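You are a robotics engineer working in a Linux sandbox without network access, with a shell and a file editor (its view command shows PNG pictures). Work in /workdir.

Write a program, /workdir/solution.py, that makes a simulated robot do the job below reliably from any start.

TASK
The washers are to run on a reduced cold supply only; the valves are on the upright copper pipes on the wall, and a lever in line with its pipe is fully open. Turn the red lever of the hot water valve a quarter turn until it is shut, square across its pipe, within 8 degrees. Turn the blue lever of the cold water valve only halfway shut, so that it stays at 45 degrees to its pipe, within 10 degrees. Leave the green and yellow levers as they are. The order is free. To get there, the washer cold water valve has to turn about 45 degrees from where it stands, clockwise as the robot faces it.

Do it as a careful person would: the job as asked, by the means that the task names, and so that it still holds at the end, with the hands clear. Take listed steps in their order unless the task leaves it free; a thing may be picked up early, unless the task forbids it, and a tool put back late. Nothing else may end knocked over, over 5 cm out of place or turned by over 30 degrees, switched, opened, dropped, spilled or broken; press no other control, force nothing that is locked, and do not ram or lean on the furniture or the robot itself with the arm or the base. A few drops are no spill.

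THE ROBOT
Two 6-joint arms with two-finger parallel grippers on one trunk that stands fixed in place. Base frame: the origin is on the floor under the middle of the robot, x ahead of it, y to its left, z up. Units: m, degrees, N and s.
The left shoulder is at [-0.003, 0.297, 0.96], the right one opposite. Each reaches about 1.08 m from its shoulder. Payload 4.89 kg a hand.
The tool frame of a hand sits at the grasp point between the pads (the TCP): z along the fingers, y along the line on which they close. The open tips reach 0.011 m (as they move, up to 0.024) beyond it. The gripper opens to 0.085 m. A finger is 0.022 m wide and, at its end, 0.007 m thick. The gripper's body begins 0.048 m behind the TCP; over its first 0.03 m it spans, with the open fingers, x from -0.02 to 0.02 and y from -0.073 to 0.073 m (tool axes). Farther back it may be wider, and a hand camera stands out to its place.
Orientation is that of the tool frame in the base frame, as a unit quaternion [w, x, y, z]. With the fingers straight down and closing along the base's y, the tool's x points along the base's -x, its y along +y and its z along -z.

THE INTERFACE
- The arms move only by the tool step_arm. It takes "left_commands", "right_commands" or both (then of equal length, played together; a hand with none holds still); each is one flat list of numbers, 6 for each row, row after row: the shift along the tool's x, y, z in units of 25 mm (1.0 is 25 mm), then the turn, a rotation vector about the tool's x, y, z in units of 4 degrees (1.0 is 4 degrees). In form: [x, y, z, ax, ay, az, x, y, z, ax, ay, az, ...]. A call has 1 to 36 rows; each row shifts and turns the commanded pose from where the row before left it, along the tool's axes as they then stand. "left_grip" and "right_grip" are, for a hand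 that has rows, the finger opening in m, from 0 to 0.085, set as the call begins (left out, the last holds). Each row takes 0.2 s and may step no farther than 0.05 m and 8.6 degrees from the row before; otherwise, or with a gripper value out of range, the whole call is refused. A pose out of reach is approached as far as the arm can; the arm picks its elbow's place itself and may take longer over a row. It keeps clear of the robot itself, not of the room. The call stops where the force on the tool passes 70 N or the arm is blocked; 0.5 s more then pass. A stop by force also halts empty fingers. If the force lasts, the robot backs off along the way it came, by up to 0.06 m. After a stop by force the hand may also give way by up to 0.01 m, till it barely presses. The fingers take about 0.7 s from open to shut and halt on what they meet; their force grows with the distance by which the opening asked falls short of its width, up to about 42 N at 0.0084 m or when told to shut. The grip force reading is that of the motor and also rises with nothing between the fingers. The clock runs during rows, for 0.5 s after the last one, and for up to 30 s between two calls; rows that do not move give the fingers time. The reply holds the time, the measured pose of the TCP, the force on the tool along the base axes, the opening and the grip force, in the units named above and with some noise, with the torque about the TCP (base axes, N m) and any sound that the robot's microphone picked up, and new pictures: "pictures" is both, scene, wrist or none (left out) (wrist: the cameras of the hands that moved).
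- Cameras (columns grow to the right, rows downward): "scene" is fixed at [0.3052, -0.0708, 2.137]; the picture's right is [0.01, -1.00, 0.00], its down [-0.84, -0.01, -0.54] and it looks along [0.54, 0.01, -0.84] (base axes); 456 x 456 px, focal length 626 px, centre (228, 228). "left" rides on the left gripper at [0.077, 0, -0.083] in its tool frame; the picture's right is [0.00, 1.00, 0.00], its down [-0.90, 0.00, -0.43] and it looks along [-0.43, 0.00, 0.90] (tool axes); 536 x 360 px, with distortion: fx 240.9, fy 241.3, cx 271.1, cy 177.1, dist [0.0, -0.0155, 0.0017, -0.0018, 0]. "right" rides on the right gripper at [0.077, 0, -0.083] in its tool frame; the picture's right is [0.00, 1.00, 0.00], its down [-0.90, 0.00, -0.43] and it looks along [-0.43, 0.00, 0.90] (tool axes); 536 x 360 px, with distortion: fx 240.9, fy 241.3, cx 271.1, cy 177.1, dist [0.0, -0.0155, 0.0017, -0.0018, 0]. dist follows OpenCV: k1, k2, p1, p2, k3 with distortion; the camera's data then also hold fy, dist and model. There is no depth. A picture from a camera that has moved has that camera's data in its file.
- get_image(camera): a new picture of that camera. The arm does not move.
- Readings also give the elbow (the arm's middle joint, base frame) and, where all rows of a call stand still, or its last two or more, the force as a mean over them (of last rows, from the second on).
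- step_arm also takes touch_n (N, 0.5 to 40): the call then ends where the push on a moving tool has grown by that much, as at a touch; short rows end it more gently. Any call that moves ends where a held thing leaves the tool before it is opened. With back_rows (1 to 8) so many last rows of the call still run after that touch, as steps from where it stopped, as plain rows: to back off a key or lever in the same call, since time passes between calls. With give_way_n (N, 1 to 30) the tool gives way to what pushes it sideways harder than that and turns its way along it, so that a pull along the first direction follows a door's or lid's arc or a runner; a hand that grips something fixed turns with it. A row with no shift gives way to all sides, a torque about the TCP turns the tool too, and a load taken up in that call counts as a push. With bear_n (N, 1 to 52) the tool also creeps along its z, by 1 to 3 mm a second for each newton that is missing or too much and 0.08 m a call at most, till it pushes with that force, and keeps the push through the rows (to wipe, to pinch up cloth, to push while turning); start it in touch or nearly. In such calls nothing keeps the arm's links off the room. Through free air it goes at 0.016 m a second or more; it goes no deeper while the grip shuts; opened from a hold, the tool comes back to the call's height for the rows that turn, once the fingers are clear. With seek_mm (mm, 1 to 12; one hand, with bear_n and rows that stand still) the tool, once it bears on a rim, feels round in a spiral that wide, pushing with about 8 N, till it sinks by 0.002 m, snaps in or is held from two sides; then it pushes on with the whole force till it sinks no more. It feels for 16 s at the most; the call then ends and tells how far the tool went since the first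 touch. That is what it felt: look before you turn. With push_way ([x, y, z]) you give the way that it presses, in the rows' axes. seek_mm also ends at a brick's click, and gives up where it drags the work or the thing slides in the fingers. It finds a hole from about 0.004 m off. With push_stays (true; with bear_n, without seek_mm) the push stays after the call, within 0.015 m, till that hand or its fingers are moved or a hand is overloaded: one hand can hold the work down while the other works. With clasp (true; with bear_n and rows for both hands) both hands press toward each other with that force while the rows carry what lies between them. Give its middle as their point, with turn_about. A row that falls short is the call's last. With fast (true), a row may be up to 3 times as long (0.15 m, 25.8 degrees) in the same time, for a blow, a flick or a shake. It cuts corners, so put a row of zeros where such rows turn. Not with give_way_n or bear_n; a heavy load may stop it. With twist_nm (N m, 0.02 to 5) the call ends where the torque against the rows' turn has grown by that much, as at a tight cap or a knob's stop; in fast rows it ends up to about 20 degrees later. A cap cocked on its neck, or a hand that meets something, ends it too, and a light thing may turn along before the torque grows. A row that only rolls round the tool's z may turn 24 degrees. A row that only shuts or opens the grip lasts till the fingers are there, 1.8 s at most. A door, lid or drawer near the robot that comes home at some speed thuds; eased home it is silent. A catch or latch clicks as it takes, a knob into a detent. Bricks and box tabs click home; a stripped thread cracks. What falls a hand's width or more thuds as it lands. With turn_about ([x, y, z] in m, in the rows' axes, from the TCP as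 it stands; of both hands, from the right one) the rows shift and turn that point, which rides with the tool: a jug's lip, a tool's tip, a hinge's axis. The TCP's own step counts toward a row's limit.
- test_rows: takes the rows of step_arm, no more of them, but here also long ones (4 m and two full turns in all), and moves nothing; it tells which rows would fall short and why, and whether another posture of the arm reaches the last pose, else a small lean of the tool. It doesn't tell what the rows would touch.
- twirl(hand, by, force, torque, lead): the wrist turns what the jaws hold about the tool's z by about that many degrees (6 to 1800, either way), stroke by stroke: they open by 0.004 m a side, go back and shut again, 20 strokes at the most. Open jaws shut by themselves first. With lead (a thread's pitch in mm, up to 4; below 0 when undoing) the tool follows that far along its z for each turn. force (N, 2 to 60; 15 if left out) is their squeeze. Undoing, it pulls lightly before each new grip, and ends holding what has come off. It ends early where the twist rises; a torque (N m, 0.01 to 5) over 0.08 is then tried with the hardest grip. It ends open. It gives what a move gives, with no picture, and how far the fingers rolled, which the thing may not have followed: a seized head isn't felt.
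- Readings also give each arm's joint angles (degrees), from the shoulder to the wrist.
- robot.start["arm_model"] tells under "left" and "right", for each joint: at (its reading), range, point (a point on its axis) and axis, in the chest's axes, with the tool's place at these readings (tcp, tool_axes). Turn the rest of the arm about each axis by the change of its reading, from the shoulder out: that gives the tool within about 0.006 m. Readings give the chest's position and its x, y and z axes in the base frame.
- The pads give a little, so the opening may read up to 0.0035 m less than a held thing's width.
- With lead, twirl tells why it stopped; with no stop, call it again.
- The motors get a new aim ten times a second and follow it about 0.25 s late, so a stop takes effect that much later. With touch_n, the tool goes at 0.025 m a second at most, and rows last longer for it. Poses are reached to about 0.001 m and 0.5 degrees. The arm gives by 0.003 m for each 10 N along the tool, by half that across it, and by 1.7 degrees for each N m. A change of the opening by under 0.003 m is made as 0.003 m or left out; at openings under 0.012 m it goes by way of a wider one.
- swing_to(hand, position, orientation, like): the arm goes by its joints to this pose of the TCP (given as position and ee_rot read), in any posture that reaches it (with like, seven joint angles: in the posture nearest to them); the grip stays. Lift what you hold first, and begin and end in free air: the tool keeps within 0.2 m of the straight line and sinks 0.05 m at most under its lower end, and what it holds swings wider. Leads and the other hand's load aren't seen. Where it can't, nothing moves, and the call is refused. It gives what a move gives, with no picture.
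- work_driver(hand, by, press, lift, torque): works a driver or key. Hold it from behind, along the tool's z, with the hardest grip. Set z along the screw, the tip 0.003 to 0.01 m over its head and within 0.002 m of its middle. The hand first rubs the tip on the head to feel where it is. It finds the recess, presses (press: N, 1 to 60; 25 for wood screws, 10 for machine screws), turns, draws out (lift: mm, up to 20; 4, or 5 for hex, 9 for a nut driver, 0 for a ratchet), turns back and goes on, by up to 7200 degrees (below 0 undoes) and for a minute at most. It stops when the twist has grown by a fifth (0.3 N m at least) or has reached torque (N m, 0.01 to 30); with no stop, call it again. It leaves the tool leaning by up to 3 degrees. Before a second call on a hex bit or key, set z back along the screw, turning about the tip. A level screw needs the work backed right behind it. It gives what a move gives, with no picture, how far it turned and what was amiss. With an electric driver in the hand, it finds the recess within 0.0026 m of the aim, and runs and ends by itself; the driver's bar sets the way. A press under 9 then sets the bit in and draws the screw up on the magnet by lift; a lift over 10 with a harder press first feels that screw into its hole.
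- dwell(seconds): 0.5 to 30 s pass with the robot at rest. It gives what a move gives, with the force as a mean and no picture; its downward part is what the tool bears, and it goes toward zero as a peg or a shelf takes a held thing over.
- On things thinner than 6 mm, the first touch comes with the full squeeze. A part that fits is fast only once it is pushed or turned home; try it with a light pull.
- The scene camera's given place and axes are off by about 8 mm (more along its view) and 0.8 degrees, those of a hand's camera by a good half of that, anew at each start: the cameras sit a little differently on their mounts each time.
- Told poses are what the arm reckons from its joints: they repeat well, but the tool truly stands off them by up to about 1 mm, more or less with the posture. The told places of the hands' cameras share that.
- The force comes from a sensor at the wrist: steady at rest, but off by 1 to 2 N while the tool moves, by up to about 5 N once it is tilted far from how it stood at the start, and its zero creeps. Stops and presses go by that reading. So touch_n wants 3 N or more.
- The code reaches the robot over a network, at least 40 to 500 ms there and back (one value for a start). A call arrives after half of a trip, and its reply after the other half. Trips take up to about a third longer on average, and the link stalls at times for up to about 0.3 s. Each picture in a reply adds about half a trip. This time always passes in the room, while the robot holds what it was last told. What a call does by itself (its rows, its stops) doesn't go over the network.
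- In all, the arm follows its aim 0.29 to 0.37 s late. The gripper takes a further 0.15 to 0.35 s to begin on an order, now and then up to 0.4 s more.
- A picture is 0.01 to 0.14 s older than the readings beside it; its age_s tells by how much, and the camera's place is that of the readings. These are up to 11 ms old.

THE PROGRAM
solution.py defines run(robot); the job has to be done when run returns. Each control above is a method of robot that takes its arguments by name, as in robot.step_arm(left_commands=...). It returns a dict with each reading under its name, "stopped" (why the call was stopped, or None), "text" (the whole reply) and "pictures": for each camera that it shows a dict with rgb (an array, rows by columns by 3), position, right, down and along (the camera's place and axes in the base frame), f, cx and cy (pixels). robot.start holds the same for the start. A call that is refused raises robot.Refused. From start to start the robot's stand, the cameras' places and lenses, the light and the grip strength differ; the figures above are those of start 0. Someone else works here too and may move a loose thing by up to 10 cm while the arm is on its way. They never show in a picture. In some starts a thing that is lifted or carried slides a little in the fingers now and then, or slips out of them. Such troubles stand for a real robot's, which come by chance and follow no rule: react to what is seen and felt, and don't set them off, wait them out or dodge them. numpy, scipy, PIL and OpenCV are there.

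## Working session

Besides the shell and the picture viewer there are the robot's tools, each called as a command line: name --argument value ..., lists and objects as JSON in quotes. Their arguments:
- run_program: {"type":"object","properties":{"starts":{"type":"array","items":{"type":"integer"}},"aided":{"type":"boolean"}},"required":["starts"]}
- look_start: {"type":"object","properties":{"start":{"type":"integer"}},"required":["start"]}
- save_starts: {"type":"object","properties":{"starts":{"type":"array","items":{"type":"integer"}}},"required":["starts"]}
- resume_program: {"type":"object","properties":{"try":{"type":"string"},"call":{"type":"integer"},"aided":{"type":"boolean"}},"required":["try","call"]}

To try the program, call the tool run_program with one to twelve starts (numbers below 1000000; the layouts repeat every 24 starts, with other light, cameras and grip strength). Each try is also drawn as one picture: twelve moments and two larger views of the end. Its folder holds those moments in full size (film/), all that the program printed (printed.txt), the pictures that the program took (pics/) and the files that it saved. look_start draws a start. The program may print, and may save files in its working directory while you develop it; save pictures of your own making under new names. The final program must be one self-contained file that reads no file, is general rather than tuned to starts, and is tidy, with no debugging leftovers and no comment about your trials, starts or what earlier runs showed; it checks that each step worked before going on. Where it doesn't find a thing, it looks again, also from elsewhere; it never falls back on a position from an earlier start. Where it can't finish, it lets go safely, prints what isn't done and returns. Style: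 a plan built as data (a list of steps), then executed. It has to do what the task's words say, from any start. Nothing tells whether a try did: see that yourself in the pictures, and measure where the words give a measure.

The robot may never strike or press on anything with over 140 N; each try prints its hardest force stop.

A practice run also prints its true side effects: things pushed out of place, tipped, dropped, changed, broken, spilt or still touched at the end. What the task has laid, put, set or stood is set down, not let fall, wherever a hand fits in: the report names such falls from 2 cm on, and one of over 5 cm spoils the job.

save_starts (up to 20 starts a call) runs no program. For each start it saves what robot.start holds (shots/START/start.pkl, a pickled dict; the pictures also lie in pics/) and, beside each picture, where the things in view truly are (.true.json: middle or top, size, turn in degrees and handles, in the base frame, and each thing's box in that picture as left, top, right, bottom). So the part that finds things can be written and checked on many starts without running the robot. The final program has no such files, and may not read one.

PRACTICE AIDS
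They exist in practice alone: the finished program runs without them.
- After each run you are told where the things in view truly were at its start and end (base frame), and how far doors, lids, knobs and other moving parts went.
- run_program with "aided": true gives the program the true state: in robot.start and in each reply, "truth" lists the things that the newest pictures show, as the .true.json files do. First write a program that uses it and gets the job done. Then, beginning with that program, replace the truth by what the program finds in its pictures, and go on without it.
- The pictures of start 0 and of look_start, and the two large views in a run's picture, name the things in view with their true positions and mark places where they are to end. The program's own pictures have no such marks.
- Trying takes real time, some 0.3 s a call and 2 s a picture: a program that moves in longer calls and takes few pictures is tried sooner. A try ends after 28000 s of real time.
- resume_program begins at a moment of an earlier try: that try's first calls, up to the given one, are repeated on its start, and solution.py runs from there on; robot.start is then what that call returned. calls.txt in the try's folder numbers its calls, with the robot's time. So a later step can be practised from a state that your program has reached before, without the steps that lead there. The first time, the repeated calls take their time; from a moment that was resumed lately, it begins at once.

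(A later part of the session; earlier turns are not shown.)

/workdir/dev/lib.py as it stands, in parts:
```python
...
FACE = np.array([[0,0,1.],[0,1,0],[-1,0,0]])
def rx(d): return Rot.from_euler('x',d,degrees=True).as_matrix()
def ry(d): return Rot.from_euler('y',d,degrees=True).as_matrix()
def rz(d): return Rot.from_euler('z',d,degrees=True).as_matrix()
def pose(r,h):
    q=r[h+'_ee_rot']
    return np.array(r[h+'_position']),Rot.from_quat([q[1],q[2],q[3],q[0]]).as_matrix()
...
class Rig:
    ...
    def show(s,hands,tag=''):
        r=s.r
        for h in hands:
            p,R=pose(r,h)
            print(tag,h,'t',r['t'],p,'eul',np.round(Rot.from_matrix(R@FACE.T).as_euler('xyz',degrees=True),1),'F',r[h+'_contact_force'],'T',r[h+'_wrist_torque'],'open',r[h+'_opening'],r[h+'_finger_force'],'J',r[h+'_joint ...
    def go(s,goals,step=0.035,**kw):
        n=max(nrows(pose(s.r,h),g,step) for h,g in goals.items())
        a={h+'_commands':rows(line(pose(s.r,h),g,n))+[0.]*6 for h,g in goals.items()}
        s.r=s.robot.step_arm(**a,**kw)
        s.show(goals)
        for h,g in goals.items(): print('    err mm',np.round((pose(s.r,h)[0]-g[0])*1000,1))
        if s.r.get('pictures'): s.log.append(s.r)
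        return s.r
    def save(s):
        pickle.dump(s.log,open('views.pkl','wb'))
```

run_program --starts '[0]' --aided true

```text
start 0: the program ran to its end; ended at 15 s after 6 calls; force stops 0; side effects: none; picture: runs/003_start0/film.png
truly, at the start (base frame, m): washer hot water valve middle [0.837, -0.17, 1.308], turned to 90.0 degrees (shut 0.0, open 90.0); washer cold water valve middle [0.837, 0.05, 1.308], turned to 90.0 degrees (shut 0.0, open 90.0)
truly, at the end (base frame, m): washer hot water valve middle [0.837, -0.17, 1.308], turned to 90.0 degrees (shut 0.0, open 90.0); washer cold water valve middle [0.837, 0.05, 1.308], turned to 90.0 degrees (shut 0.0, open 90.0); main water valve middle [0.837, 0.27, 1.308], turned to 90.0 degrees (shut 0.0, open 90.0)
truly, parts that move: washer hot water valve turns from 0 (shut) to 90 (open) degrees: 90 at the start, 90 to 90 on the way, 90 at the end; washer cold water valve turns from 0 (shut) to 90 (open) degrees: 90 at the start, 90 to 90 on the way, 90 at the end; main water valve turns from 0 (shut) to 90 (open) degrees: 90 at the start, 90 to 90 on the way, 90 at the end; dryer gas valve turns from 0 (shut) to 90 (open) degrees: 90 at the start, 90 to 90 on the way, 90 at the end
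1.3995]
right_ee_rot: [0.573, 0.002, 0.82, 0.001]
right_contact_force: [0.7, -0.3, 1.4]
right_wrist_torque: [0.06, 0.23, -0.04]
right_opening: 0.0851
right_finger_force: 0.1
right_joint angles: [36.4, -26.7, 0.0, 109.0, 147.9, 123.9, 14.5]
right_elbow: [-0.0982, -0.5278, 1.3402]
left joints allow a turn about the tool's z of: [190.0, -150.0]
right joints allow a turn about the tool's z of: [160.0, -190.0]
chest position: [-0.0001, -0.0, 0.9601]
chest axes: [[1.0, 0.0, 0.0], [0.0, 1.0, 0.0], [0.0, 0.0, 1.0]]
 right t 6.1 [ 0.7082 -0.1688  1.3303] eul [-0.4 19.8  0. ] F [0.3, -0.1, 0.1] T [0.05, 0.04, -0.09] open 0.0851 0.1 J [15.0, 6.7, 0.0, 92.7, 168.8, 104.1, 4.7] stop None
 left t 6.1 [0.7075 0.0497 1.3291] eul [ 0. 20.  0.] F [0.9, 4.2, -1.2] T [-0.24, -0.12, -0.51] open 0.0851 0.0 J [27.6, 15.9, 0.0, 81.3, 164.8, 115.7, 10.1] stop None
    err mm [0.2 1.2 0.3]
    err mm [-0.5 -0.3 -0.9]
 right t 7.8 [ 0.7781 -0.1704  1.3304] eul [0.1 0.2 0.1] F [0.2, -0.8, 0.9] T [0.06, 0.15, 0.0] open 0.0851 0.2 J [13.2, 20.5, 0.0, 88.4, 198.6, 103.1, 0.2] stop None
 left t 7.8 [0.7782 0.0504 1.3305] eul [ 0.2  0.2 -0.2] F [0.8, 5.5, -2.2] T [-0.03, -0.33, -0.7] open 0.0851 0.0 J [25.0, 29.3, 0.0, 75.4, 194.6, 114.8, -0.1] stop None
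    err mm [ 0.1 -0.4  0.4]
    err mm [0.2 0.4 0.5]
 left t 10.2 [0.7472 0.1391 1.3295] eul [  0.1  14.7 -34.9] F [0.5, 1.4, -2.0] T [-0.21, -0.19, -0.12] open 0.0851 0.1 J [1.5, 11.6, 0.0, 90.3, 174.6, 57.7, -9.5] stop None
 right t 10.2 [ 0.7473 -0.2602  1.3299] eul [ 0.2 14.9 35.1] F [0.9, 0.5, -0.5] T [0.07, -0.04, -0.06] open 0.0851 0.0 J [-12.7, 7.8, 0.0, 94.3, 170.7, 44.3, -15.6] stop None
    err mm [-0.8 -0.9 -0.5]
    err mm [-0.7 -0.2 -0.1]
 left t 12.1 [0.7578 0.1598 1.3297] eul [ -0.2  15.2 -54.9] F [-0.5, -0.2, -2.4] T [-0.27, -0.16, 0.14] open 0.0851 0.2 J [-6.7, 15.7, 0.0, 83.5, 159.7, 32.0, -25.5] stop None
 right t 12.1 [ 0.758  -0.2798  1.3298] eul [-0.3 15.1 55. ] F [0.6, 0.5, -1.2] T [0.16, -0.07, -0.06] open 0.0851 0.1 J [-18.9, 12.5, 0.0, 85.4, 143.9, 22.0, -42.1] stop None
    err mm [-0.2 -0.2 -0.3]
    err mm [ 0.   0.2 -0.2]
 right t 14.8 [ 0.7086 -0.169   1.3306] eul [ 0.2 20.  -0.4] F [1.0, -0.8, 0.9] T [0.09, 0.17, 0.02] open 0.0851 0.0 J [15.1, 6.8, 0.0, 92.4, 168.5, 104.5, 5.6] stop None
 left t 14.8 [0.7085 0.0509 1.3306] eul [-0.3 19.8 -0.1] F [1.0, 4.8, -1.1] T [-0.24, -0.11, -0.59] open 0.0851 0.1 J [27.3, 15.9, 0.0, 81.3, 165.2, 115.4, 10.2] stop None
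    err mm [0.6 1.  0.6]
    err mm [0.5 0.9 0.6]
```

View /workdir/runs/003_start0/film.png

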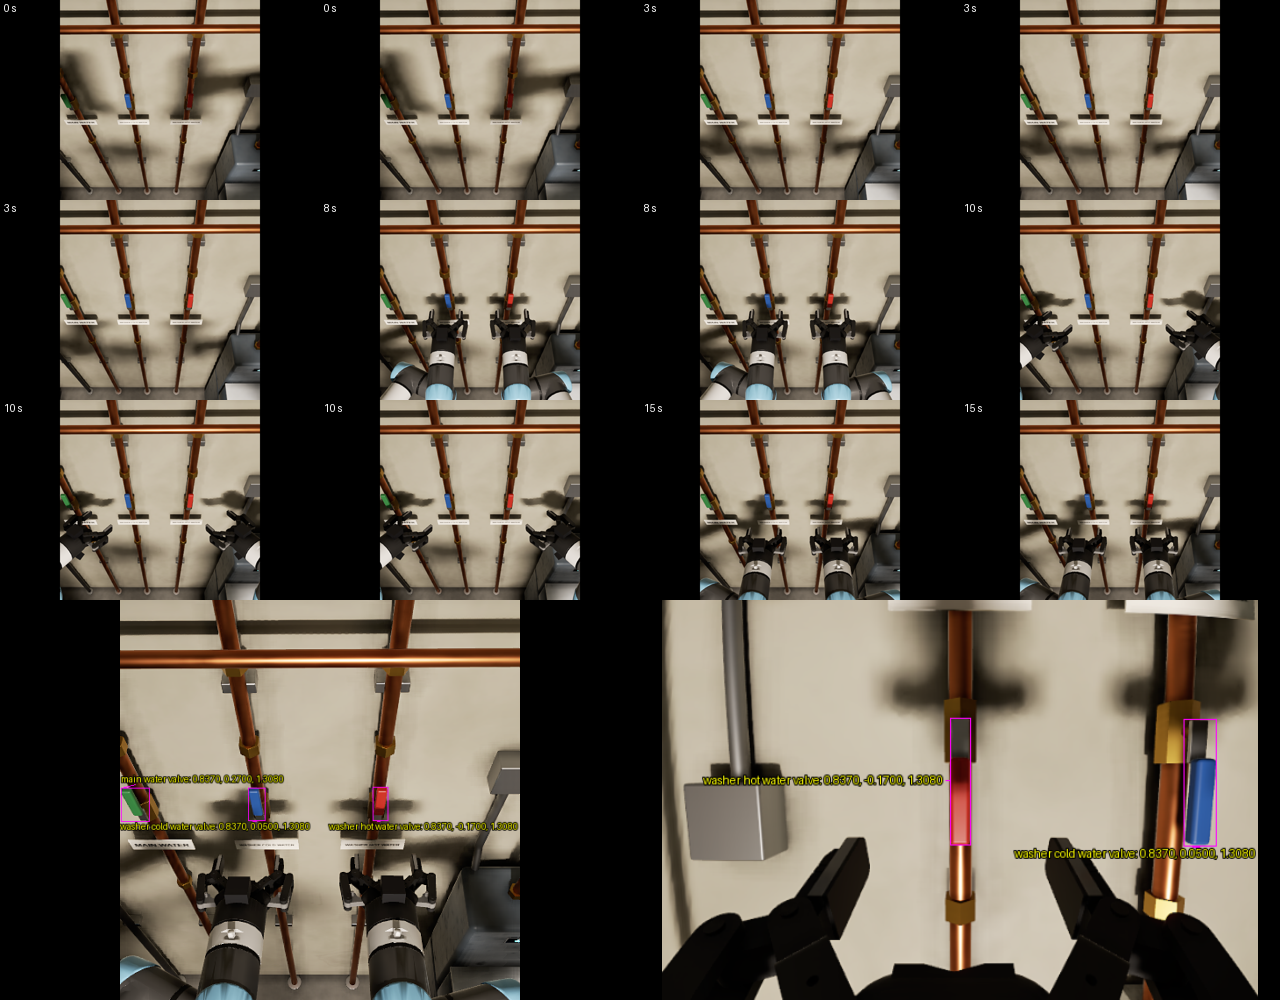

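```bash
cd /workdir; ls -R runs/003_start0; cat runs/003_start0/calls.txt | cut -c1-300; head -40 runs/003_start0/printed.txt | cut -c1-400
cat > dev/mont.py <<'EOF'
import sys,glob,numpy as np
from PIL import Image
out=sys.argv[1]; cols=int(sys.argv[2]); fs=sys.argv[3:]
ims=[np.array(Image.open(f).convert('RGB')) for f in fs]
while len(ims)%cols: ims.append(np.zeros_like(ims[0]))
Image.fromarray(np.vstack([np.hstack(ims[i:i+cols]) for i in range(0,len(ims),cols)])).save(out)
EOF
python3 dev/mont.py dev/m.png 3 runs/003_start0/pics/*left.png runs/003_start0/pics/*right.png
```

```text
runs/003_start0:
calls.txt
film
film.png
pics
printed.txt
solution.py
views.pkl

runs/003_start0/film:
00_0s.png
01_0s.png
02_3s.png
03_3s.png
04_3s.png
05_8s.png
06_8s.png
07_10s.png
08_10s.png
09_10s.png
10_15s.png
11_15s.png

runs/003_start0/pics:
000_left.json
000_left.png
000_right.json
000_right.png
000_scene.json
000_scene.png
001_left.json
001_left.png
001_right.json
001_right.png
001_scene.json
001_scene.png
002_left.json
002_left.png
002_right.json
002_right.png
003_left.json
003_left.png
003_right.json
003_right.png
003_scene.json
003_scene.png
004_left.json
004_left.png
004_right.json
004_right.png
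004_scene.json
004_scene.png
005_left.json
005_left.png
005_right.json
005_right.png
1 2.9 s step_arm
2 6.1 s step_arm
3 7.8 s step_arm
4 10.2 s step_arm
5 12.1 s step_arm
6 14.8 s step_arm
[{'name': 'washer hot water valve', 'centre': [0.837, -0.17, 1.308], 'handles': [[0.836, -0.17, 1.32]], 'moves': 'turns', 'axis': [-1.0, 0.0, 0.0], 'pivot': [0.848, -0.17, 1.25], 'now': 90.0, 'shut_open': [0.0, 90.0]}, {'name': 'washer cold water valve', 'centre': [0.837, 0.05, 1.308], 'handles': [[0.836, 0.05, 1.32]], 'moves': 'turns', 'axis': [-1.0, 0.0, 0.0], 'pivot': [0.848, 0.05, 1.25], 'now'
 left t 2.9 [0.4002 0.1396 1.4004] eul [ 0. 20.  0.] F [0.8, 4.6, -1.1] T [-0.26, -0.12, -0.57] open 0.0851 0.1 J [41.8, -22.5, 0.0, 106.6, 148.1, 128.7, 16.9] stop None
 right t 2.9 [ 0.4003 -0.1706  1.3995] eul [ 0.2 20.1 -0. ] F [0.7, -0.3, 1.4] T [0.06, 0.23, -0.04] open 0.0851 0.1 J [36.4, -26.7, 0.0, 109.0, 147.9, 123.9, 14.5] stop None
    err mm [ 0.2 -0.4  0.4]
    err mm [ 0.3 -0.6 -0.5]
t: 2.9
left_position: [0.4002, 0.1396, 1.4004]
left_ee_rot: [0.573, 0.0, 0.819, 0.0]
left_contact_force: [0.8, 4.6, -1.1]
left_wrist_torque: [-0.26, -0.12, -0.57]
left_opening: 0.0851
left_finger_force: 0.1
left_joint angles: [41.8, -22.5, 0.0, 106.6, 148.1, 128.7, 16.9]
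left_elbow: [-0.0659, 0.5232, 1.353]
right_position: [0.4003, -0.1706, 1.3995]
right_ee_rot: [0.573, 0.002, 0.82, 0.001]
right_contact_force: [0.7, -0.3, 1.4]
right_wrist_torque: [0.06, 0.23, -0.04]
right_opening: 0.0851
right_finger_force: 0.1
right_joint angles: [36.4, -26.7, 0.0, 109.0, 147.9, 123.9, 14.5]
right_elbow: [-0.0982, -0.5278, 1.3402]
left joints allow a turn about the tool's z of: [190.0, -150.0]
right joints allow a turn about the tool's z of: [160.0, -190.0]
chest position: [-0.0001, -0.0, 0.9601]
chest axes: [[1.0, 0.0, 0.0], [0.0, 1.0, 0.0], [0.0, 0.0, 1.0]]
 right t 6.1 [ 0.7082 -0.1688  1.3303] eul [-0.4 19.8  0. ] F [0.3, -0.1, 0.1] T [0.05, 0.04, -0.09] open 0.0851 0.1 J [15.0, 6.7, 0.0, 92.7, 168.8, 104.1, 4.7] stop None
 left t 6.1 [0.7075 0.0497 1.3291] eul [ 0. 20.  0.] F [0.9, 4.2, -1.2] T [-0.24, -0.12, -0.51] open 0.0851 0.0 J [27.6, 15.9, 0.0, 81.3, 164.8, 115.7, 10.1] stop None
    err mm [0.2 1.2 0.3]
    err mm [-0.5 -0.3 -0.9]
 right t 7.8 [ 0.7781 -0.1704  1.3304] eul [0.1 0.2 0.1] F [0.2, -0.8, 0.9] T [0.06, 0.15, 0.0] open 0.0851 0.2 J [13.2, 20.5, 0.0, 88.4, 198.6, 103.1, 0.2] stop None
 left t 7.8 [0.7782 0.0504 1.3305] eul [ 0.2  0.2 -0.2] F [0.8, 5.5, -2.2] T [-0.03, -0.33, -0.7] open 0.0851 0.0 J [25.0, 29.3, 0.0, 75.4, 194.6, 114.8, -0.1] stop None
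    err mm [ 0.1 -0.4  0.4]
    err mm [0.2 0.4 0.5]
 left t 10.2 [0.7472 0.1391 1.3295] eul [  0.1  14.7 -34.9] F [0.5, 1.4, -2.0] T [-0.21, -0.19, -0.12] open 0.0851 0.1 J [1.5, 11.6, 0.0, 90.3, 174.6, 57.7, -9.5] stop None
 right t 10.2 [ 0.7473 -0.2602  1.3299] eul [ 0.2 14.9 35.1] F [0.9, 0.5, -0.5] T [0.07, -0.04, -0.06] open 0.0851 0.0 J [-12.7, 7.8, 0.0, 94.3, 170.7, 44.3, -15.6] stop None
    err mm [-0.8 -0.9 -0.5]
    err mm [-0.7 -0.2 -0.1]
 left t 12.1 [0.7578 0.1598 1.3297] eul [ -0.2  15.2 -54.9] F [-0.5, -0.2, -2.4] T [-0.27, -0.16, 0.14] open 0.0851 0.2 J [-6.7, 15.7, 0.0, 83.5, 159.7, 32.0, -25.5] stop None
 right t 12.1 [ 0.758  -0.2798  1.3298] eul [-0.3 15.1 55. ] F [0.6, 0.5, -1.2] T [0.16, -0.07, -0.06] open 0.0851 0.1 J [-18.9, 12.5, 0.0, 85.4, 143.9, 22.0, -42.1] stop None
```

View /workdir/dev/m.png

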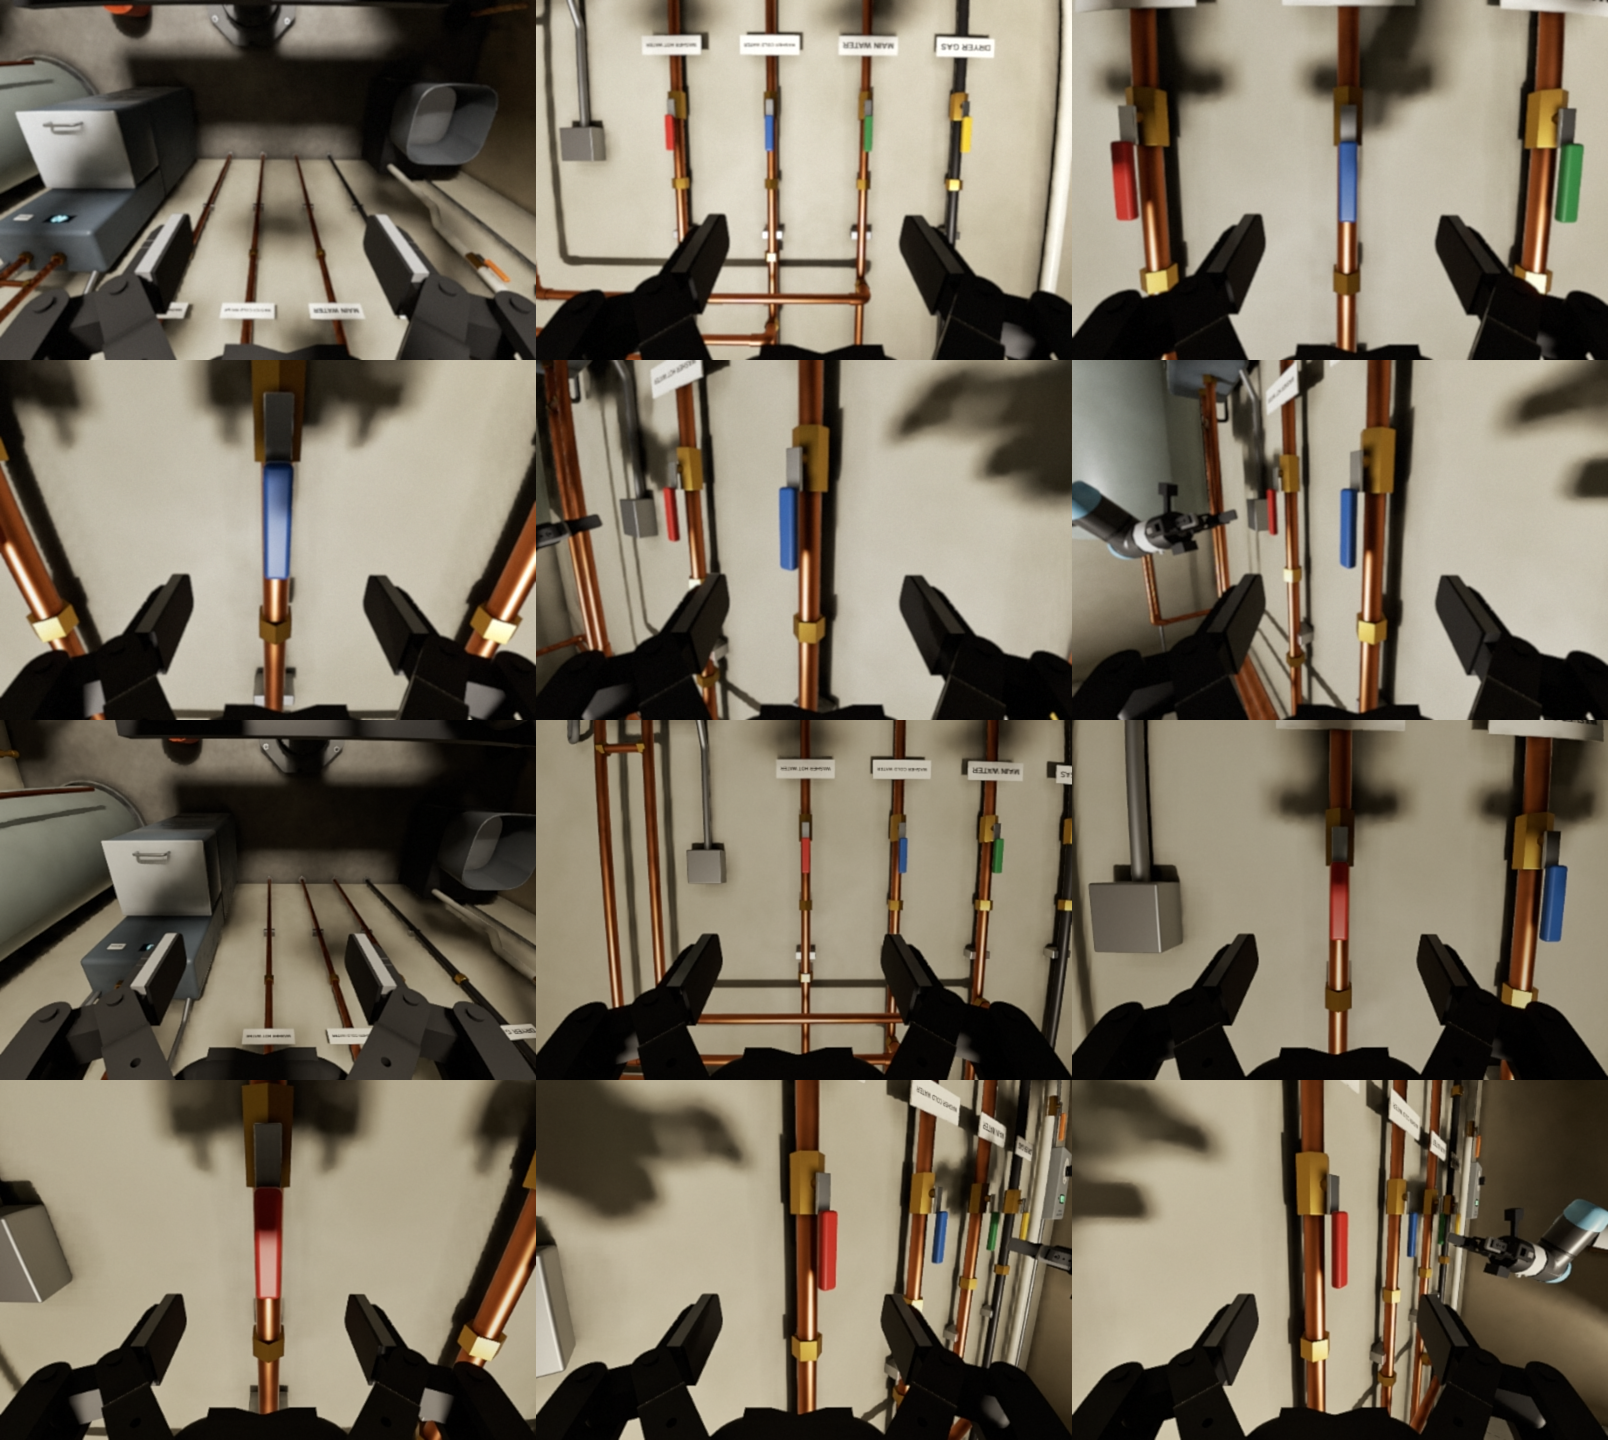

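```bash
cd /workdir; cat > dev/zoom.py <<'EOF'
import pickle,numpy as np,cv2,itertools
from PIL import Image
V=pickle.load(open('runs/003_start0/views.pkl','rb'))
def proj(p,X):
    R=np.array([p['right'],p['down'],p['along']]); c=(np.atleast_2d(X)-p['position'])@R.T
    K=np.array([[p['f'],0,p['cx']],[0,p.get('fy',p['f']),p['cy']],[0,0,1]])
    return cv2.projectPoints(c,np.zeros(3),np.zeros(3),K,np.array(p.get('dist',np.zeros(5))))[0][:,0]
rows=[]
for h,y in(('left',0.05),('right',-0.17)):
    row=[]
    for v in V[1:]:
        p=v['pictures'][h]
        c=proj(p,[0.85,y,1.295])[0].astype(int); S=4
        x0,y0=c[0]-50,max(0,c[1]-105)
        im=cv2.resize(p['rgb'][y0:y0+210,x0:x0+100],None,fx=S,fy=S,interpolation=cv2.INTER_CUBIC)
        for X in ([0.848,y,1.25],[0.836,y,1.25],[0.836,y,1.32]):
            u=(proj(p,X)[0]-[x0,y0])*S
            cv2.circle(im,tuple(u.astype(int)),2,(0,255,0),-1)
        row.append(im)
    rows.append(np.hstack(row))
Image.fromarray(np.vstack(rows)).save('dev/z.png')
EOF
python3 dev/zoom.py
```

```text
(no output)
```

View /workdir/dev/z.png

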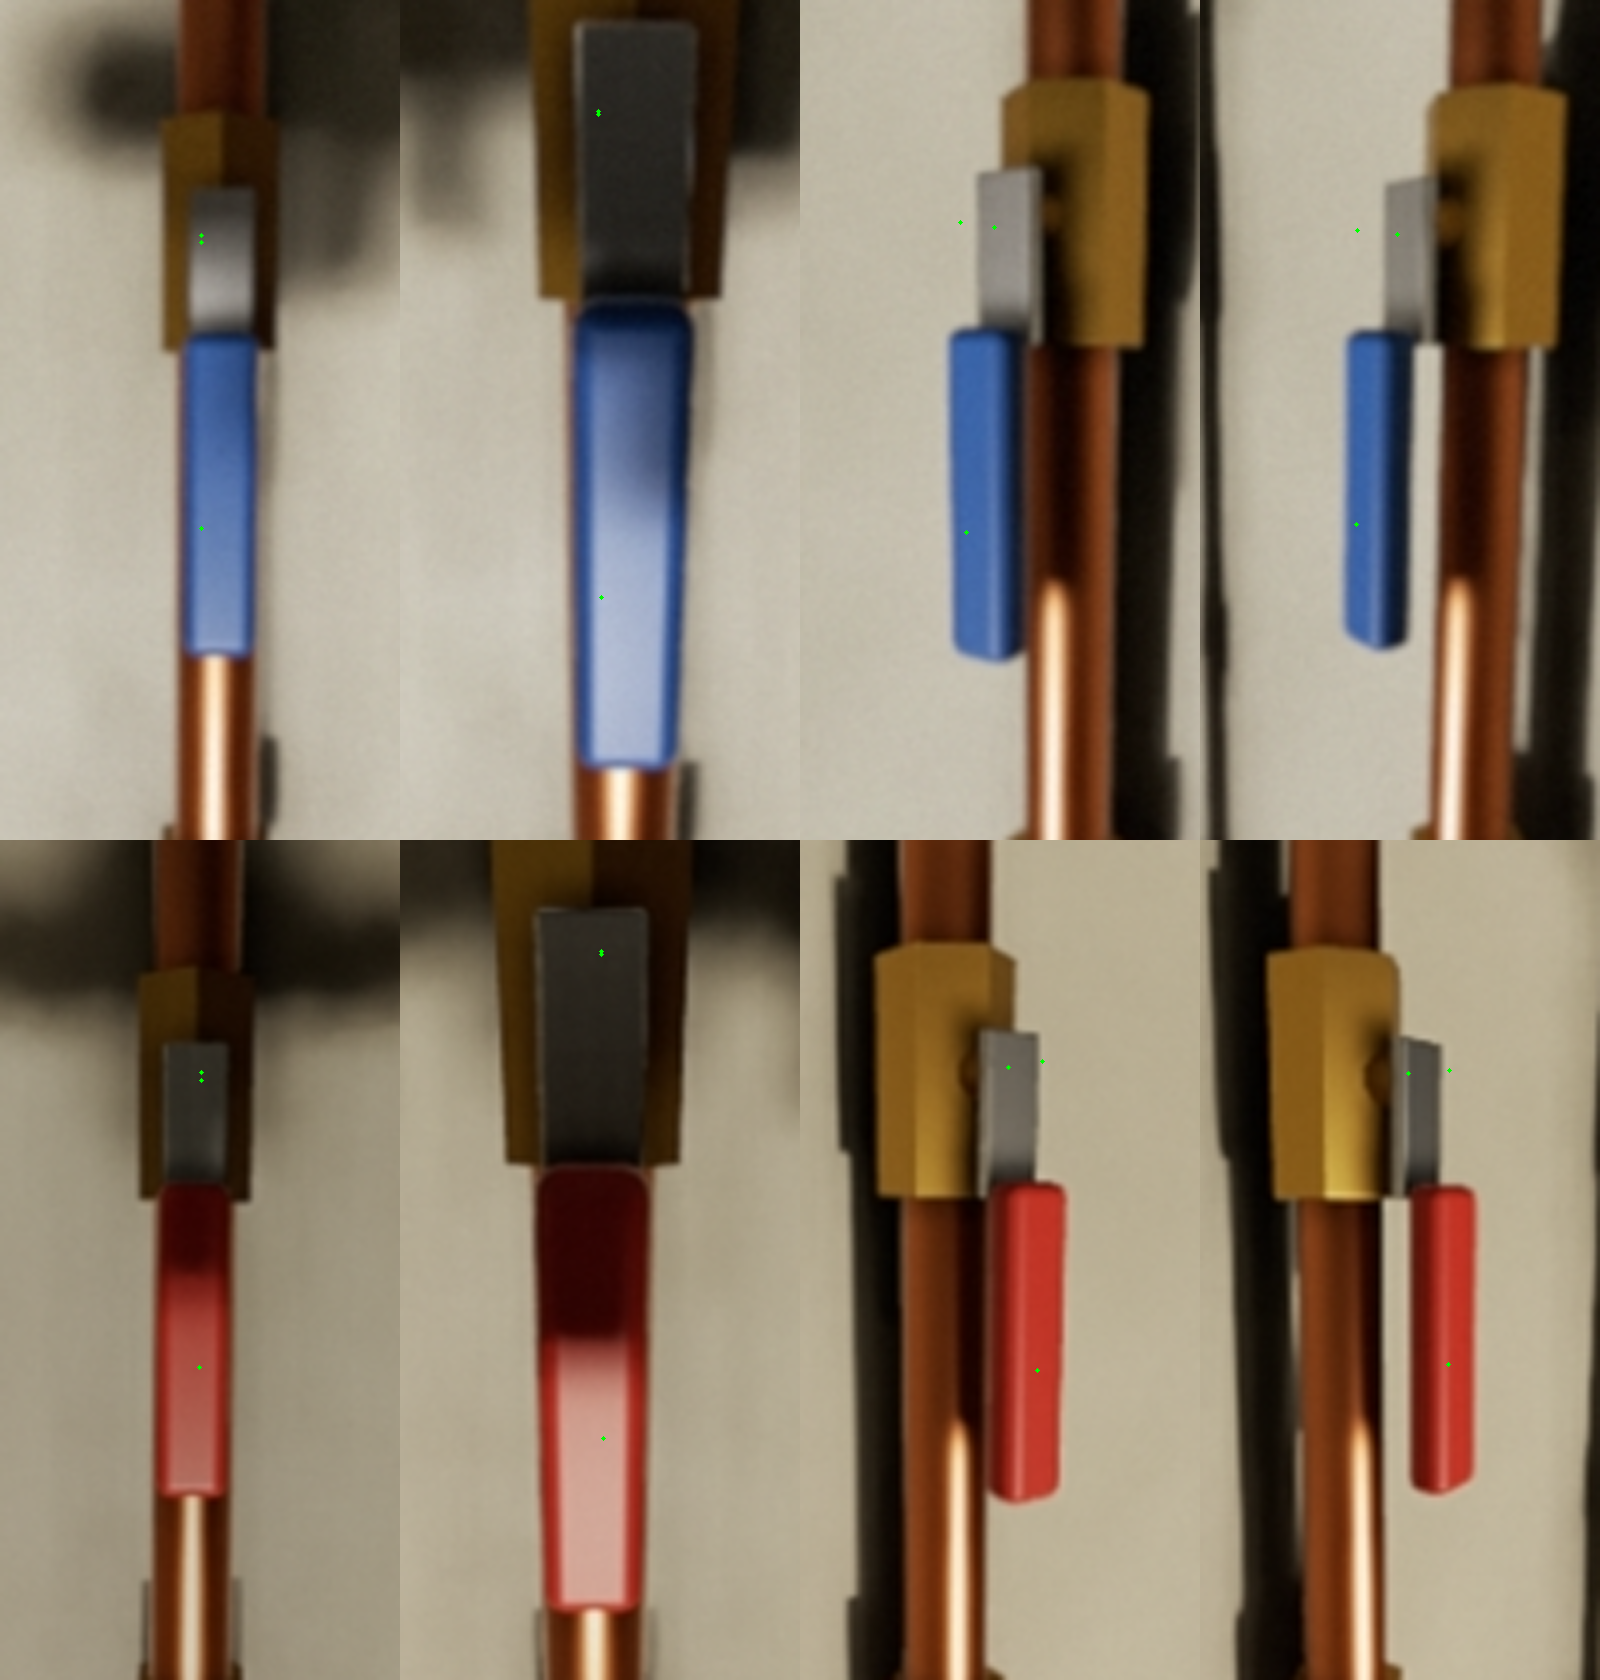

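```bash
cd /workdir; cat dev/lib.py > solution.py; cat >> solution.py <<'EOF'
def run(robot):
    g=Rig(robot)
    T={t['name']:t for t in robot.start['truth']}
    P={'right':np.array(T['washer hot water valve']['pivot']),'left':np.array(T['washer cold water valve']['pivot'])}
    S={'left':1,'right':-1}
    park={h:(np.array([0.40,0.25*S[h],1.38]),rz(-20*S[h])@ry(25)@FACE) for h in S}
    g.go(park,pictures='both')
    for h,ang in (('right',90),('left',45)):
        s=S[h]; piv=P[h]+[-0.012,0,0]
        def view(c,yaw,pitch,roll,at):
            R=rz(-s*yaw)@ry(pitch)@rx(s*roll)@FACE
            g.go({h:(c-R@np.array(at),R)},pictures='wrist')
        c=piv+[0,0,0.075]
        view(c,45,25,0,(0,0,0.10))
        view(c,25,25,0,(0,0,0.09))
        view(c,20,10,90,(0,0,0.09))
        view(c,0,0,90,(0,0,0.09))
        view(c,0,25,0,(0,0,0.10))
        view(c,0,0,-90,(-0.03,0,0.08))
        view(c,0,25,-90,(-0.02,0,0.09))
        def at(a,back=0.0): return (piv+rx(a)@np.array([-0.008-back,0,0.085]),rx(a)@FACE)
        g.go({h:at(0,0.07)},**{h+'_grip':0.05})
        g.go({h:at(0)},touch_n=12)
        g.r=robot.step_arm(**{h+'_commands':[0.]*18,h+'_grip':0.0},pictures='wrist'); g.show([h],'grip')
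        for a in range(0,ang,15):
            g.r=robot.step_arm(**{h+'_commands':rows([at(x) for x in np.linspace(a,a+15,6)])}); g.show([h],'turn %d'%(a+15))
            print('   ',[(t['name'],t['now']) for t in g.r['truth']], np.round((pose(g.r,h)[0]-at(a+15)[0])*1000,1))
        g.r=robot.step_arm(**{h+'_commands':[0.]*18,h+'_grip':0.05},pictures='scene'); g.show([h],'open')
        print(g.r['text'])
        g.go({h:at(ang,0.07)})
        g.r=robot.step_arm(**{h+'_commands':[0.]*6,h+'_grip':0.085})
        c=piv+rx(ang)@np.array([0,0,0.075])
        view(c,0,25,0,(0,0,0.10))
        view(c,25,25,0,(0,0,0.10))
        g.go({h:park[h]})
    g.save()
EOF
```

```text
(no output)
```

run_program --starts '[1]' --aided true

```text
start 1: the program ran to its end; ended at 118 s after 42 calls; force stops 0; side effects: none; picture: runs/004_start1/film.png
truly, at the start (base frame, m): washer hot water valve middle [0.687, -0.22, 1.308], turned to 90.0 degrees (shut 0.0, open 90.0); washer cold water valve middle [0.687, 0.0, 1.308], turned to 90.0 degrees (shut 0.0, open 90.0); main water valve middle [0.687, 0.22, 1.308], turned to 90.0 degrees (shut 0.0, open 90.0)
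truly, at the end (base frame, m): washer hot water valve middle [0.687, -0.278, 1.255], turned to 5.2 degrees (shut 0.0, open 90.0); washer cold water valve middle [0.687, -0.04, 1.292], turned to 46.4 degrees (shut 0.0, open 90.0); main water valve middle [0.687, 0.22, 1.308], turned to 90.0 degrees (shut 0.0, open 90.0); dryer gas valve middle [0.687, 0.44, 1.308], turned to 90.0 degrees (shut 0.0, open 90.0)
truly, parts that move: washer hot water valve turns from 0 (shut) to 90 (open) degrees: 90 at the start, 5.2 to 90 on the way, 5.2 at the end; washer cold water valve turns from 0 (shut) to 90 (open) degrees: 90 at the start, 46.4 to 90 on the way, 46.4 at the end; main water valve turns from 0 (shut) to 90 (open) degrees: 90 at the start, 90 to 90 on the way, 90 at the end; dryer gas valve turns from 0 (shut) to 90 (open) degrees: 90 at the start, 90 to 90 on the way, 90 at the end
6.2), ('main water valve', 90.0)] [ 0.2  1.8 -0.3]
turn 30 left t 100.9 [ 0.6784 -0.0403  1.3241] eul [28.7  0.  -0.1] F [1.1, 6.2, 0.8] T [-0.68, -0.35, -0.02] open 0.0177 33.0 J [37.7, 28.5, 0.0, 77.7, 196.0, 127.6, -28.6] stop None
    [('washer hot water valve', 5.2), ('washer cold water valve', 61.6), ('main water valve', 90.0)] [0.4 2.2 0.5]
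turn 45 left t 103.0 [ 0.6785 -0.0582  1.3109] eul [43.7  0.1 -0. ] F [3.4, 3.9, 2.8] T [-0.81, 0.45, -0.09] open 0.018 34.2 J [39.1, 30.9, 0.0, 75.9, 196.8, 129.0, -43.7] stop None
    [('washer hot water valve', 5.2), ('washer cold water valve', 46.6), ('main water valve', 90.0)] [0.5 1.9 0.8]
open left t 105.2 [ 0.678  -0.0606  1.3097] eul [45.   0.2 -0.2] F [1.7, 0.6, 0.4] T [-0.05, 0.01, -0.13] open 0.0496 0.1 J [39.2, 31.1, 0.0, 75.8, 196.7, 129.1, -44.9] stop None
t: 105.2
left_position: [0.678, -0.0606, 1.3097]
left_ee_rot: [0.653, 0.272, 0.654, 0.269]
left_contact_force: [1.7, 0.6, 0.4]
left_mean force: [1.92, 1.49, 0.83]
left_wrist_torque: [-0.05, 0.01, -0.13]
left_opening: 0.0496
left_finger_force: 0.1
left_joint angles: [39.2, 31.1, 0.0, 75.8, 196.7, 129.1, -44.9]
left_elbow: [0.2251, 0.2758, 1.3239]
right_position: [0.4005, -0.2492, 1.38]
right_ee_rot: [0.528, -0.145, 0.832, 0.092]
right_contact_force: [-1.7, 0.5, -1.5]
right_mean force: [-1.98, 0.76, -1.44]
right_wrist_torque: [0.03, -0.29, -0.08]
right_opening: 0.0848
right_finger_force: 0.0
right_joint angles: [-18.4, -47.9, 0.0, 115.1, 126.2, 55.9, -18.5]
right_elbow: [-0.2371, -0.3141, 1.2451]
left joints allow a turn about the tool's z of: [130.0, -220.0]
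chest position: [-0.0, 0.0, 0.96]
chest axes: [[1.0, 0.0, 0.0], [0.0, 1.0, 0.0], [0.0, 0.0, 1.0]]
 left t 107.4 [ 0.6083 -0.0597  1.3103] eul [45.   0.   0.2] F [2.5, 0.6, 0.6] T [-0.03, 0.03, -0.11] open 0.0496 0.1 J [43.9, 25.8, 0.0, 83.9, 199.7, 134.1, -45.1] stop None
    err mm [0.3 0.4 0.2]
 left t 111.7 [ 0.5951 -0.0525  1.3454] eul [-0.2 24.9 -0.2] F [1.1, 0.8, -0.4] T [-0.06, -0.03, -0.15] open 0.0852 0.0 J [42.6, 14.5, 0.0, 76.8, 149.1, 127.7, 21.2] stop None
    err mm [-0.3  0.5  0.1]
 left t 114.0 [ 0.6038 -0.0154  1.3457] eul [  0.1  25.  -25.3] F [1.6, 0.1, 0.5] T [0.0, 0.15, -0.18] open 0.0852 0.1 J [28.7, 4.6, 0.0, 89.3, 158.8, 93.3, 1.4] stop None
    err mm [-0.1 -0.7  0.4]
 left t 117.6 [0.3992 0.2497 1.3803] eul [  0.   25.  -19.8] F [1.5, 0.5, 0.2] T [-0.03, 0.1, -0.19] open 0.0852 0.1 J [-18.7, -48.2, 0.0, 115.1, 126.0, 55.7, -18.7] stop None
    err mm [-0.8 -0.3  0.3]
```

```bash
cd /workdir; grep -v "^left_\|^right_\|^chest\|err mm" runs/004_start1/printed.txt | cut -c1-260 | sed "s/washer //g; s/ water valve//g" | head -56; python3 dev/mont.py dev/m.png 4 $(ls runs/004_start1/pics/*right.png | tail -n +2) runs/004_start1/pics/001_left.png
```

```text
 left t 3.1 [0.3998 0.2504 1.3799] eul [  0.1  25.2 -19.9] F [1.9, -0.4, 0.3] T [0.01, 0.12, -0.12] open 0.0852 0.0 J [-19.6, -48.4, 0.0, 115.0, 125.3, 54.7, -19.5] stop None
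 right t 3.1 [ 0.3995 -0.2497  1.3802] eul [-0.1 25.2 19.8] F [-2.0, 0.6, -1.7] T [0.04, -0.33, -0.11] open 0.0852 0.0 J [-19.2, -48.3, 0.0, 115.0, 125.6, 55.2, -19.2] stop None
 right t 6.5 [ 0.6219 -0.2835  1.3676] eul [ 0.3 24.8 45.1] F [-1.7, 0.6, -2.3] T [0.16, -0.31, -0.13] open 0.0852 0.0 J [-21.9, -11.2, 0.0, 97.2, 126.2, 33.3, -44.4] stop None
 right t 8.6 [ 0.6128 -0.2549  1.363 ] eul [-0.3 25.2 25.1] F [-1.4, 0.0, -1.5] T [0.09, -0.29, -0.04] open 0.0852 0.1 J [-10.2, -14.4, 0.0, 103.3, 149.0, 58.6, -17.0] stop None
 right t 12.5 [ 0.6026 -0.2495  1.3405] eul [-90.1   9.9  19.7] F [-2.0, 0.5, -1.0] T [0.0, -0.18, -0.09] open 0.0852 0.1 J [-8.1, -13.4, 0.0, 116.6, 182.0, 62.6, -95.3] stop None
 right t 14.6 [ 0.596  -0.2209  1.3252] eul [-90.    0.1   0.1] F [-2.2, 0.6, -0.5] T [-0.03, -0.08, -0.06] open 0.0852 0.1 J [11.8, -4.1, 0.0, 117.9, 203.8, 101.6, -90.0] stop None
 right t 18.7 [ 0.5953 -0.22    1.3673] eul [ 0.1 25.  -0.1] F [-1.9, 1.0, -0.6] T [-0.06, -0.19, -0.12] open 0.0852 0.0 J [11.3, -11.7, 0.0, 101.2, 154.1, 100.3, 4.9] stop None
 right t 22.8 [ 0.606  -0.1899  1.3247] eul [90.  -0.2  0. ] F [-2.4, 1.0, -0.4] T [-0.05, -0.06, -0.12] open 0.0852 0.1 J [16.5, 0.0, 0.0, 114.3, 204.5, 106.5, 90.0] stop None
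 right t 25.1 [ 0.6048 -0.2001  1.3631] eul [90.1 25.2  0.2] F [-1.7, 0.5, -0.3] T [-0.03, -0.15, -0.06] open 0.0852 0.2 J [13.9, -9.0, 0.0, 99.6, 154.7, 102.3, 96.0] stop None
 right t 29.2 [ 0.608  -0.2198  1.3346] eul [ 0.2 -0.2 -0.1] F [-2.1, 2.0, -0.1] T [-0.02, 0.0, -0.27] open 0.0503 0.1 J [11.7, -2.9, 0.0, 115.5, 202.9, 101.8, 0.2] stop None
 right t 33.3 [ 0.6777 -0.2197  1.3349] eul [-0.2 -0.1 -0.1] F [-2.9, 1.8, -0.7] T [-0.04, -0.09, -0.24] open 0.0503 0.0 J [9.7, 5.6, 0.0, 106.6, 202.3, 99.8, -0.2] stop None
grip right t 35.6 [ 0.6777 -0.22    1.335 ] eul [ 0.   0.  -0.2] F [-2.3, 0.6, -0.7] T [0.01, -0.41, 0.04] open 0.0177 33.8 J [9.7, 5.6, 0.0, 106.7, 202.3, 99.8, -0.1] stop None
turn 15 right t 37.9 [ 0.6776 -0.236   1.3333] eul [13.2  0.   0.5] F [0.8, 15.9, 0.3] T [-0.81, -0.15, -0.08] open 0.0189 34.7 J [7.0, 4.4, 0.0, 108.1, 202.5, 96.5, 13.2] stop None
    [('hot', 79.3), ('cold', 90.0), ('main', 90.0), ('dryer gas valve', 90.0)] [-0.4  6.   1.2]
turn 30 right t 40.2 [ 0.6777 -0.2566  1.3267] eul [28.2 -0.1  0.5] F [0.3, 14.6, 4.9] T [-0.79, 0.52, -0.28] open 0.0189 34.5 J [4.0, 3.7, 0.0, 110.1, 203.9, 93.6, 28.2] stop None
    [('hot', 64.7), ('cold', 90.0), ('main', 90.0), ('dryer gas valve', 90.0)] [-0.3  5.9  3.1]
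turn 45 right t 42.3 [ 0.6776 -0.275   1.3147] eul [43.4 -0.1  0.4] F [0.0, 13.6, 8.3] T [-0.8, -0.17, -0.12] open 0.0189 34.3 J [1.3, 3.5, 0.0, 112.3, 206.0, 90.9, 43.4] stop None
    [('hot', 49.8), ('cold', 90.0), ('main', 90.0), ('dryer gas valve', 90.0)] [-0.4  5.1  4.6]
turn 60 right t 44.4 [ 0.6774 -0.2899  1.2984] eul [58.5 -0.4  0.4] F [-0.1, 9.4, 11.9] T [-0.75, 0.0, -0.15] open 0.0192 33.1 J [-1.0, 4.0, 0.0, 114.5, 208.9, 88.6, 58.5] stop None
    [('hot', 34.9), ('cold', 90.0), ('main', 90.0), ('dryer gas valve', 90.0)] [-0.6  3.7  5.9]
turn 75 right t 46.5 [ 0.6775 -0.2996  1.2794] eul [73.3 -0.4  0.3] F [2.9, 5.8, 13.8] T [-0.77, -0.01, -0.01] open 0.0192 33.8 J [-2.4, 5.0, 0.0, 116.6, 212.0, 87.3, 73.2] stop None
    [('hot', 20.5), ('cold', 90.0), ('main', 90.0), ('dryer gas valve', 90.0)] [-0.5  2.5  7.4]
turn 90 right t 48.6 [ 0.6774 -0.3045  1.2577] eul [88.4 -0.5  0.2] F [0.9, -0.8, 14.2] T [-0.81, 0.27, 0.16] open 0.0192 33.9 J [-3.0, 6.8, 0.0, 118.5, 215.7, 86.8, 88.4] stop None
    [('hot', 5.4), ('cold', 90.0), ('main', 90.0), ('dryer gas valve', 90.0)] [-0.6  0.5  7.7]
open right t 51.3 [ 0.6773 -0.3046  1.2575] eul [88.6 -0.7  0.2] F [-2.1, 0.7, -0.6] T [-0.03, -0.09, -0.07] open 0.05 0.1 J [-3.0, 6.9, 0.0, 118.6, 216.2, 86.8, 88.7] stop None
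t: 51.3
right joints allow a turn about the tool's z of: [80.0, -260.0]
 right t 53.2 [ 0.6085 -0.3042  1.245 ] eul [91.   0.7 -0.3] F [-1.9, 1.0, -1.0] T [-0.03, -0.14, -0.12] open 0.05 0.1 J [-3.2, -1.9, 0.0, 129.1, 216.5, 87.1, 91.0] stop None
 right t 59.0 [ 0.5948 -0.2954  1.2928] eul [ 0.3 25.2  0.4] F [-2.2, 1.1, -0.7] T [-0.06, -0.24, -0.14] open 0.0848 0.1 J [-2.1, -16.2, 0.0, 115.4, 164.1, 87.7, -0.8] stop None
 right t 61.3 [ 0.6037 -0.3341  1.2926] eul [-0.3 24.9 24.9] F [-1.7, 1.0, -1.2] T [-0.01, -0.23, -0.15] open 0.0848 0.1 J [-24.0, -17.6, 0.0, 115.3, 152.4, 46.9, -26.1] stop None
 right t 64.2 [ 0.4008 -0.2493  1.3798] eul [-0.  25.2 19.8] F [-2.2, 0.3, -0.9] T [0.02, -0.26, -0.09] open 0.0848 0.1 J [-18.4, -47.9, 0.0, 115.1, 126.3, 55.9, -18.5] stop None
 left t 67.3 [0.6231 0.0645 1.3684] eul [  0.   24.9 -45. ] F [1.6, 0.6, 0.6] T [-0.01, 0.18, -0.31] open 0.0852 0.1 J [9.0, -1.0, 0.0, 91.2, 150.4, 57.8, -17.0] stop None
 left t 69.4 [0.6119 0.035  1.3629] eul [ -0.1  24.7 -24.9] F [1.6, 0.9, 0.4] T [-0.04, 0.13, -0.26] open 0.0852 0.0 J [22.7, 0.6, 0.0, 91.2, 157.2, 88.0, -0.8] stop None
 left t 73.3 [0.6028 0.03   1.3413] eul [ 89.9   9.9 -19.9] F [1.8, 1.1, 1.1] T [0.0, 0.18, -0.3] open 0.0852 0.1 J [26.5, 3.6, 0.0, 101.2, 184.7, 96.5, -88.9] stop None
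 left t 75.4 [5.9610e-01 3.0000e-04 1.3251e+00] eul [90.2  0.1 -0.3] F [1.9, 0.9, 0.1] T [-0.03, -0.03, -0.18] open 0.0852 0.2 J [39.7, 17.4, 0.0, 93.5, 200.8, 129.4, -90.2] stop None
 left t 79.5 [ 5.9540e-01 -2.0000e-04  1.3674e+00] eul [-0.  24.9  0.2] F [1.3, 0.2, -0.2] T [-0.03, 0.01, -0.07] open 0.0852 0.1 J [38.4, 8.9, 0.0, 80.6, 148.8, 124.4, 18.6] stop None
 left t 83.6 [ 0.606  -0.0305  1.3241] eul [-90.1  -0.   -0.1] F [1.2, 0.6, 0.8] T [-0.05, 0.07, -0.13] open 0.0852 0.2 J [41.7, 21.6, 0.0, 87.9, 199.5, 131.6, 90.1] stop None
 left t 86.0 [ 0.6046 -0.0199  1.3635] eul [-90.   24.9   0.4] F [1.4, -0.4, 0.6] T [0.01, 0.12, 0.01] open 0.0852 0.1 J [39.5, 11.9, 0.0, 77.5, 148.2, 125.6, 109.4] stop None
 left t 90.0 [6.0760e-01 1.0000e-03 1.3351e+00] eul [ 0.1 -0.1 -0.1] F [1.4, 0.0, 0.5] T [-0.05, 0.02, -0.04] open 0.0503 0.1 J [38.9, 17.9, 0.0, 91.4, 199.5, 128.7, -0.2] stop None
 left t 94.2 [ 6.7840e-01 -5.0000e-04  1.3341e+00] eul [ 0.   0.  -0.2] F [1.6, 0.4, 0.3] T [-0.05, -0.01, -0.1] open 0.0503 0.1 J [34.4, 24.0, 0.0, 83.0, 197.1, 124.2, -0.1] stop None
grip left t 96.5 [ 6.7830e-01 -3.0000e-04  1.3341e+00] eul [ 0.1  0.  -0.1] F [0.4, 1.3, 1.1] T [0.16, -0.05, -0.06] open 0.0177 33.3 J [34.4, 24.0, 0.0, 83.0, 197.0, 124.3, -0.2] stop None
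turn 15 left t 98.8 [ 0.6782 -0.0202  1.3318] eul [14.1  0.1  0.1] F [0.6, 7.3, 0.1] T [-0.44, -0.36, 0.02] open 0.0177 34.4 J [36.1, 26.1, 0.0, 80.1, 196.2, 126.2, -14.0] stop None
    [('hot', 5.2), ('cold', 76.2), ('main', 90.0)] [ 0.2  1.8 -0.3]
turn 30 left t 100.9 [ 0.6784 -0.0403  1.3241] eul [28.7  0.  -0.1] F [1.1, 6.2, 0.8] T [-0.68, -0.35, -0.02] open 0.0177 33.0 J [37.7, 28.5, 0.0, 77.7, 196.0, 127.6, -28.6] stop None
    [('hot', 5.2), ('cold', 61.6), ('main', 90.0)] [0.4 2.2 0.5]
turn 45 left t 103.0 [ 0.6785 -0.0582  1.3109] eul [43.7  0.1 -0. ] F [3.4, 3.9, 2.8] T [-0.81, 0.45, -0.09] open 0.018 34.2 J [39.1, 30.9, 0.0, 75.9, 196.8, 129.0, -43.7] stop None
    [('hot', 5.2), ('cold', 46.6), ('main', 90.0)] [0.5 1.9 0.8]
open left t 105.2 [ 0.678  -0.0606  1.3097] eul [45.   0.2 -0.2] F [1.7, 0.6, 0.4] T [-0.05, 0.01, -0.13] open 0.0496 0.1 J [39.2, 31.1, 0.0, 75.8, 196.7, 129.1, -44.9] stop None
t: 105.2
left joints allow a turn about the tool's z of: [130.0, -220.0]
 left t 107.4 [ 0.6083 -0.0597  1.3103] eul [45.   0.   0.2] F [2.5, 0.6, 0.6] T [-0.03, 0.03, -0.11] open 0.0496 0.1 J [43.9, 25.8, 0.0, 83.9, 199.7, 134.1, -45.1] stop None
 left t 111.7 [ 0.5951 -0.0525  1.3454] eul [-0.2 24.9 -0.2] F [1.1, 0.8, -0.4] T [-0.06, -0.03, -0.15] open 0.0852 0.0 J [42.6, 14.5, 0.0, 76.8, 149.1, 127.7, 21.2] stop None
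 left t 114.0 [ 0.6038 -0.0154  1.3457] eul [  0.1  25.  -25.3] F [1.6, 0.1, 0.5] T [0.0, 0.15, -0.18] open 0.0852 0.1 J [28.7, 4.6, 0.0, 89.3, 158.8, 93.3, 1.4] stop None
 left t 117.6 [0.3992 0.2497 1.3803] eul [  0.   25.  -19.8] F [1.5, 0.5, 0.2] T [-0.03, 0.1, -0.19] open 0.0852 0.1 J [-18.7, -48.2, 0.0, 115.1, 126.0, 55.7, -18.7] stop None
```

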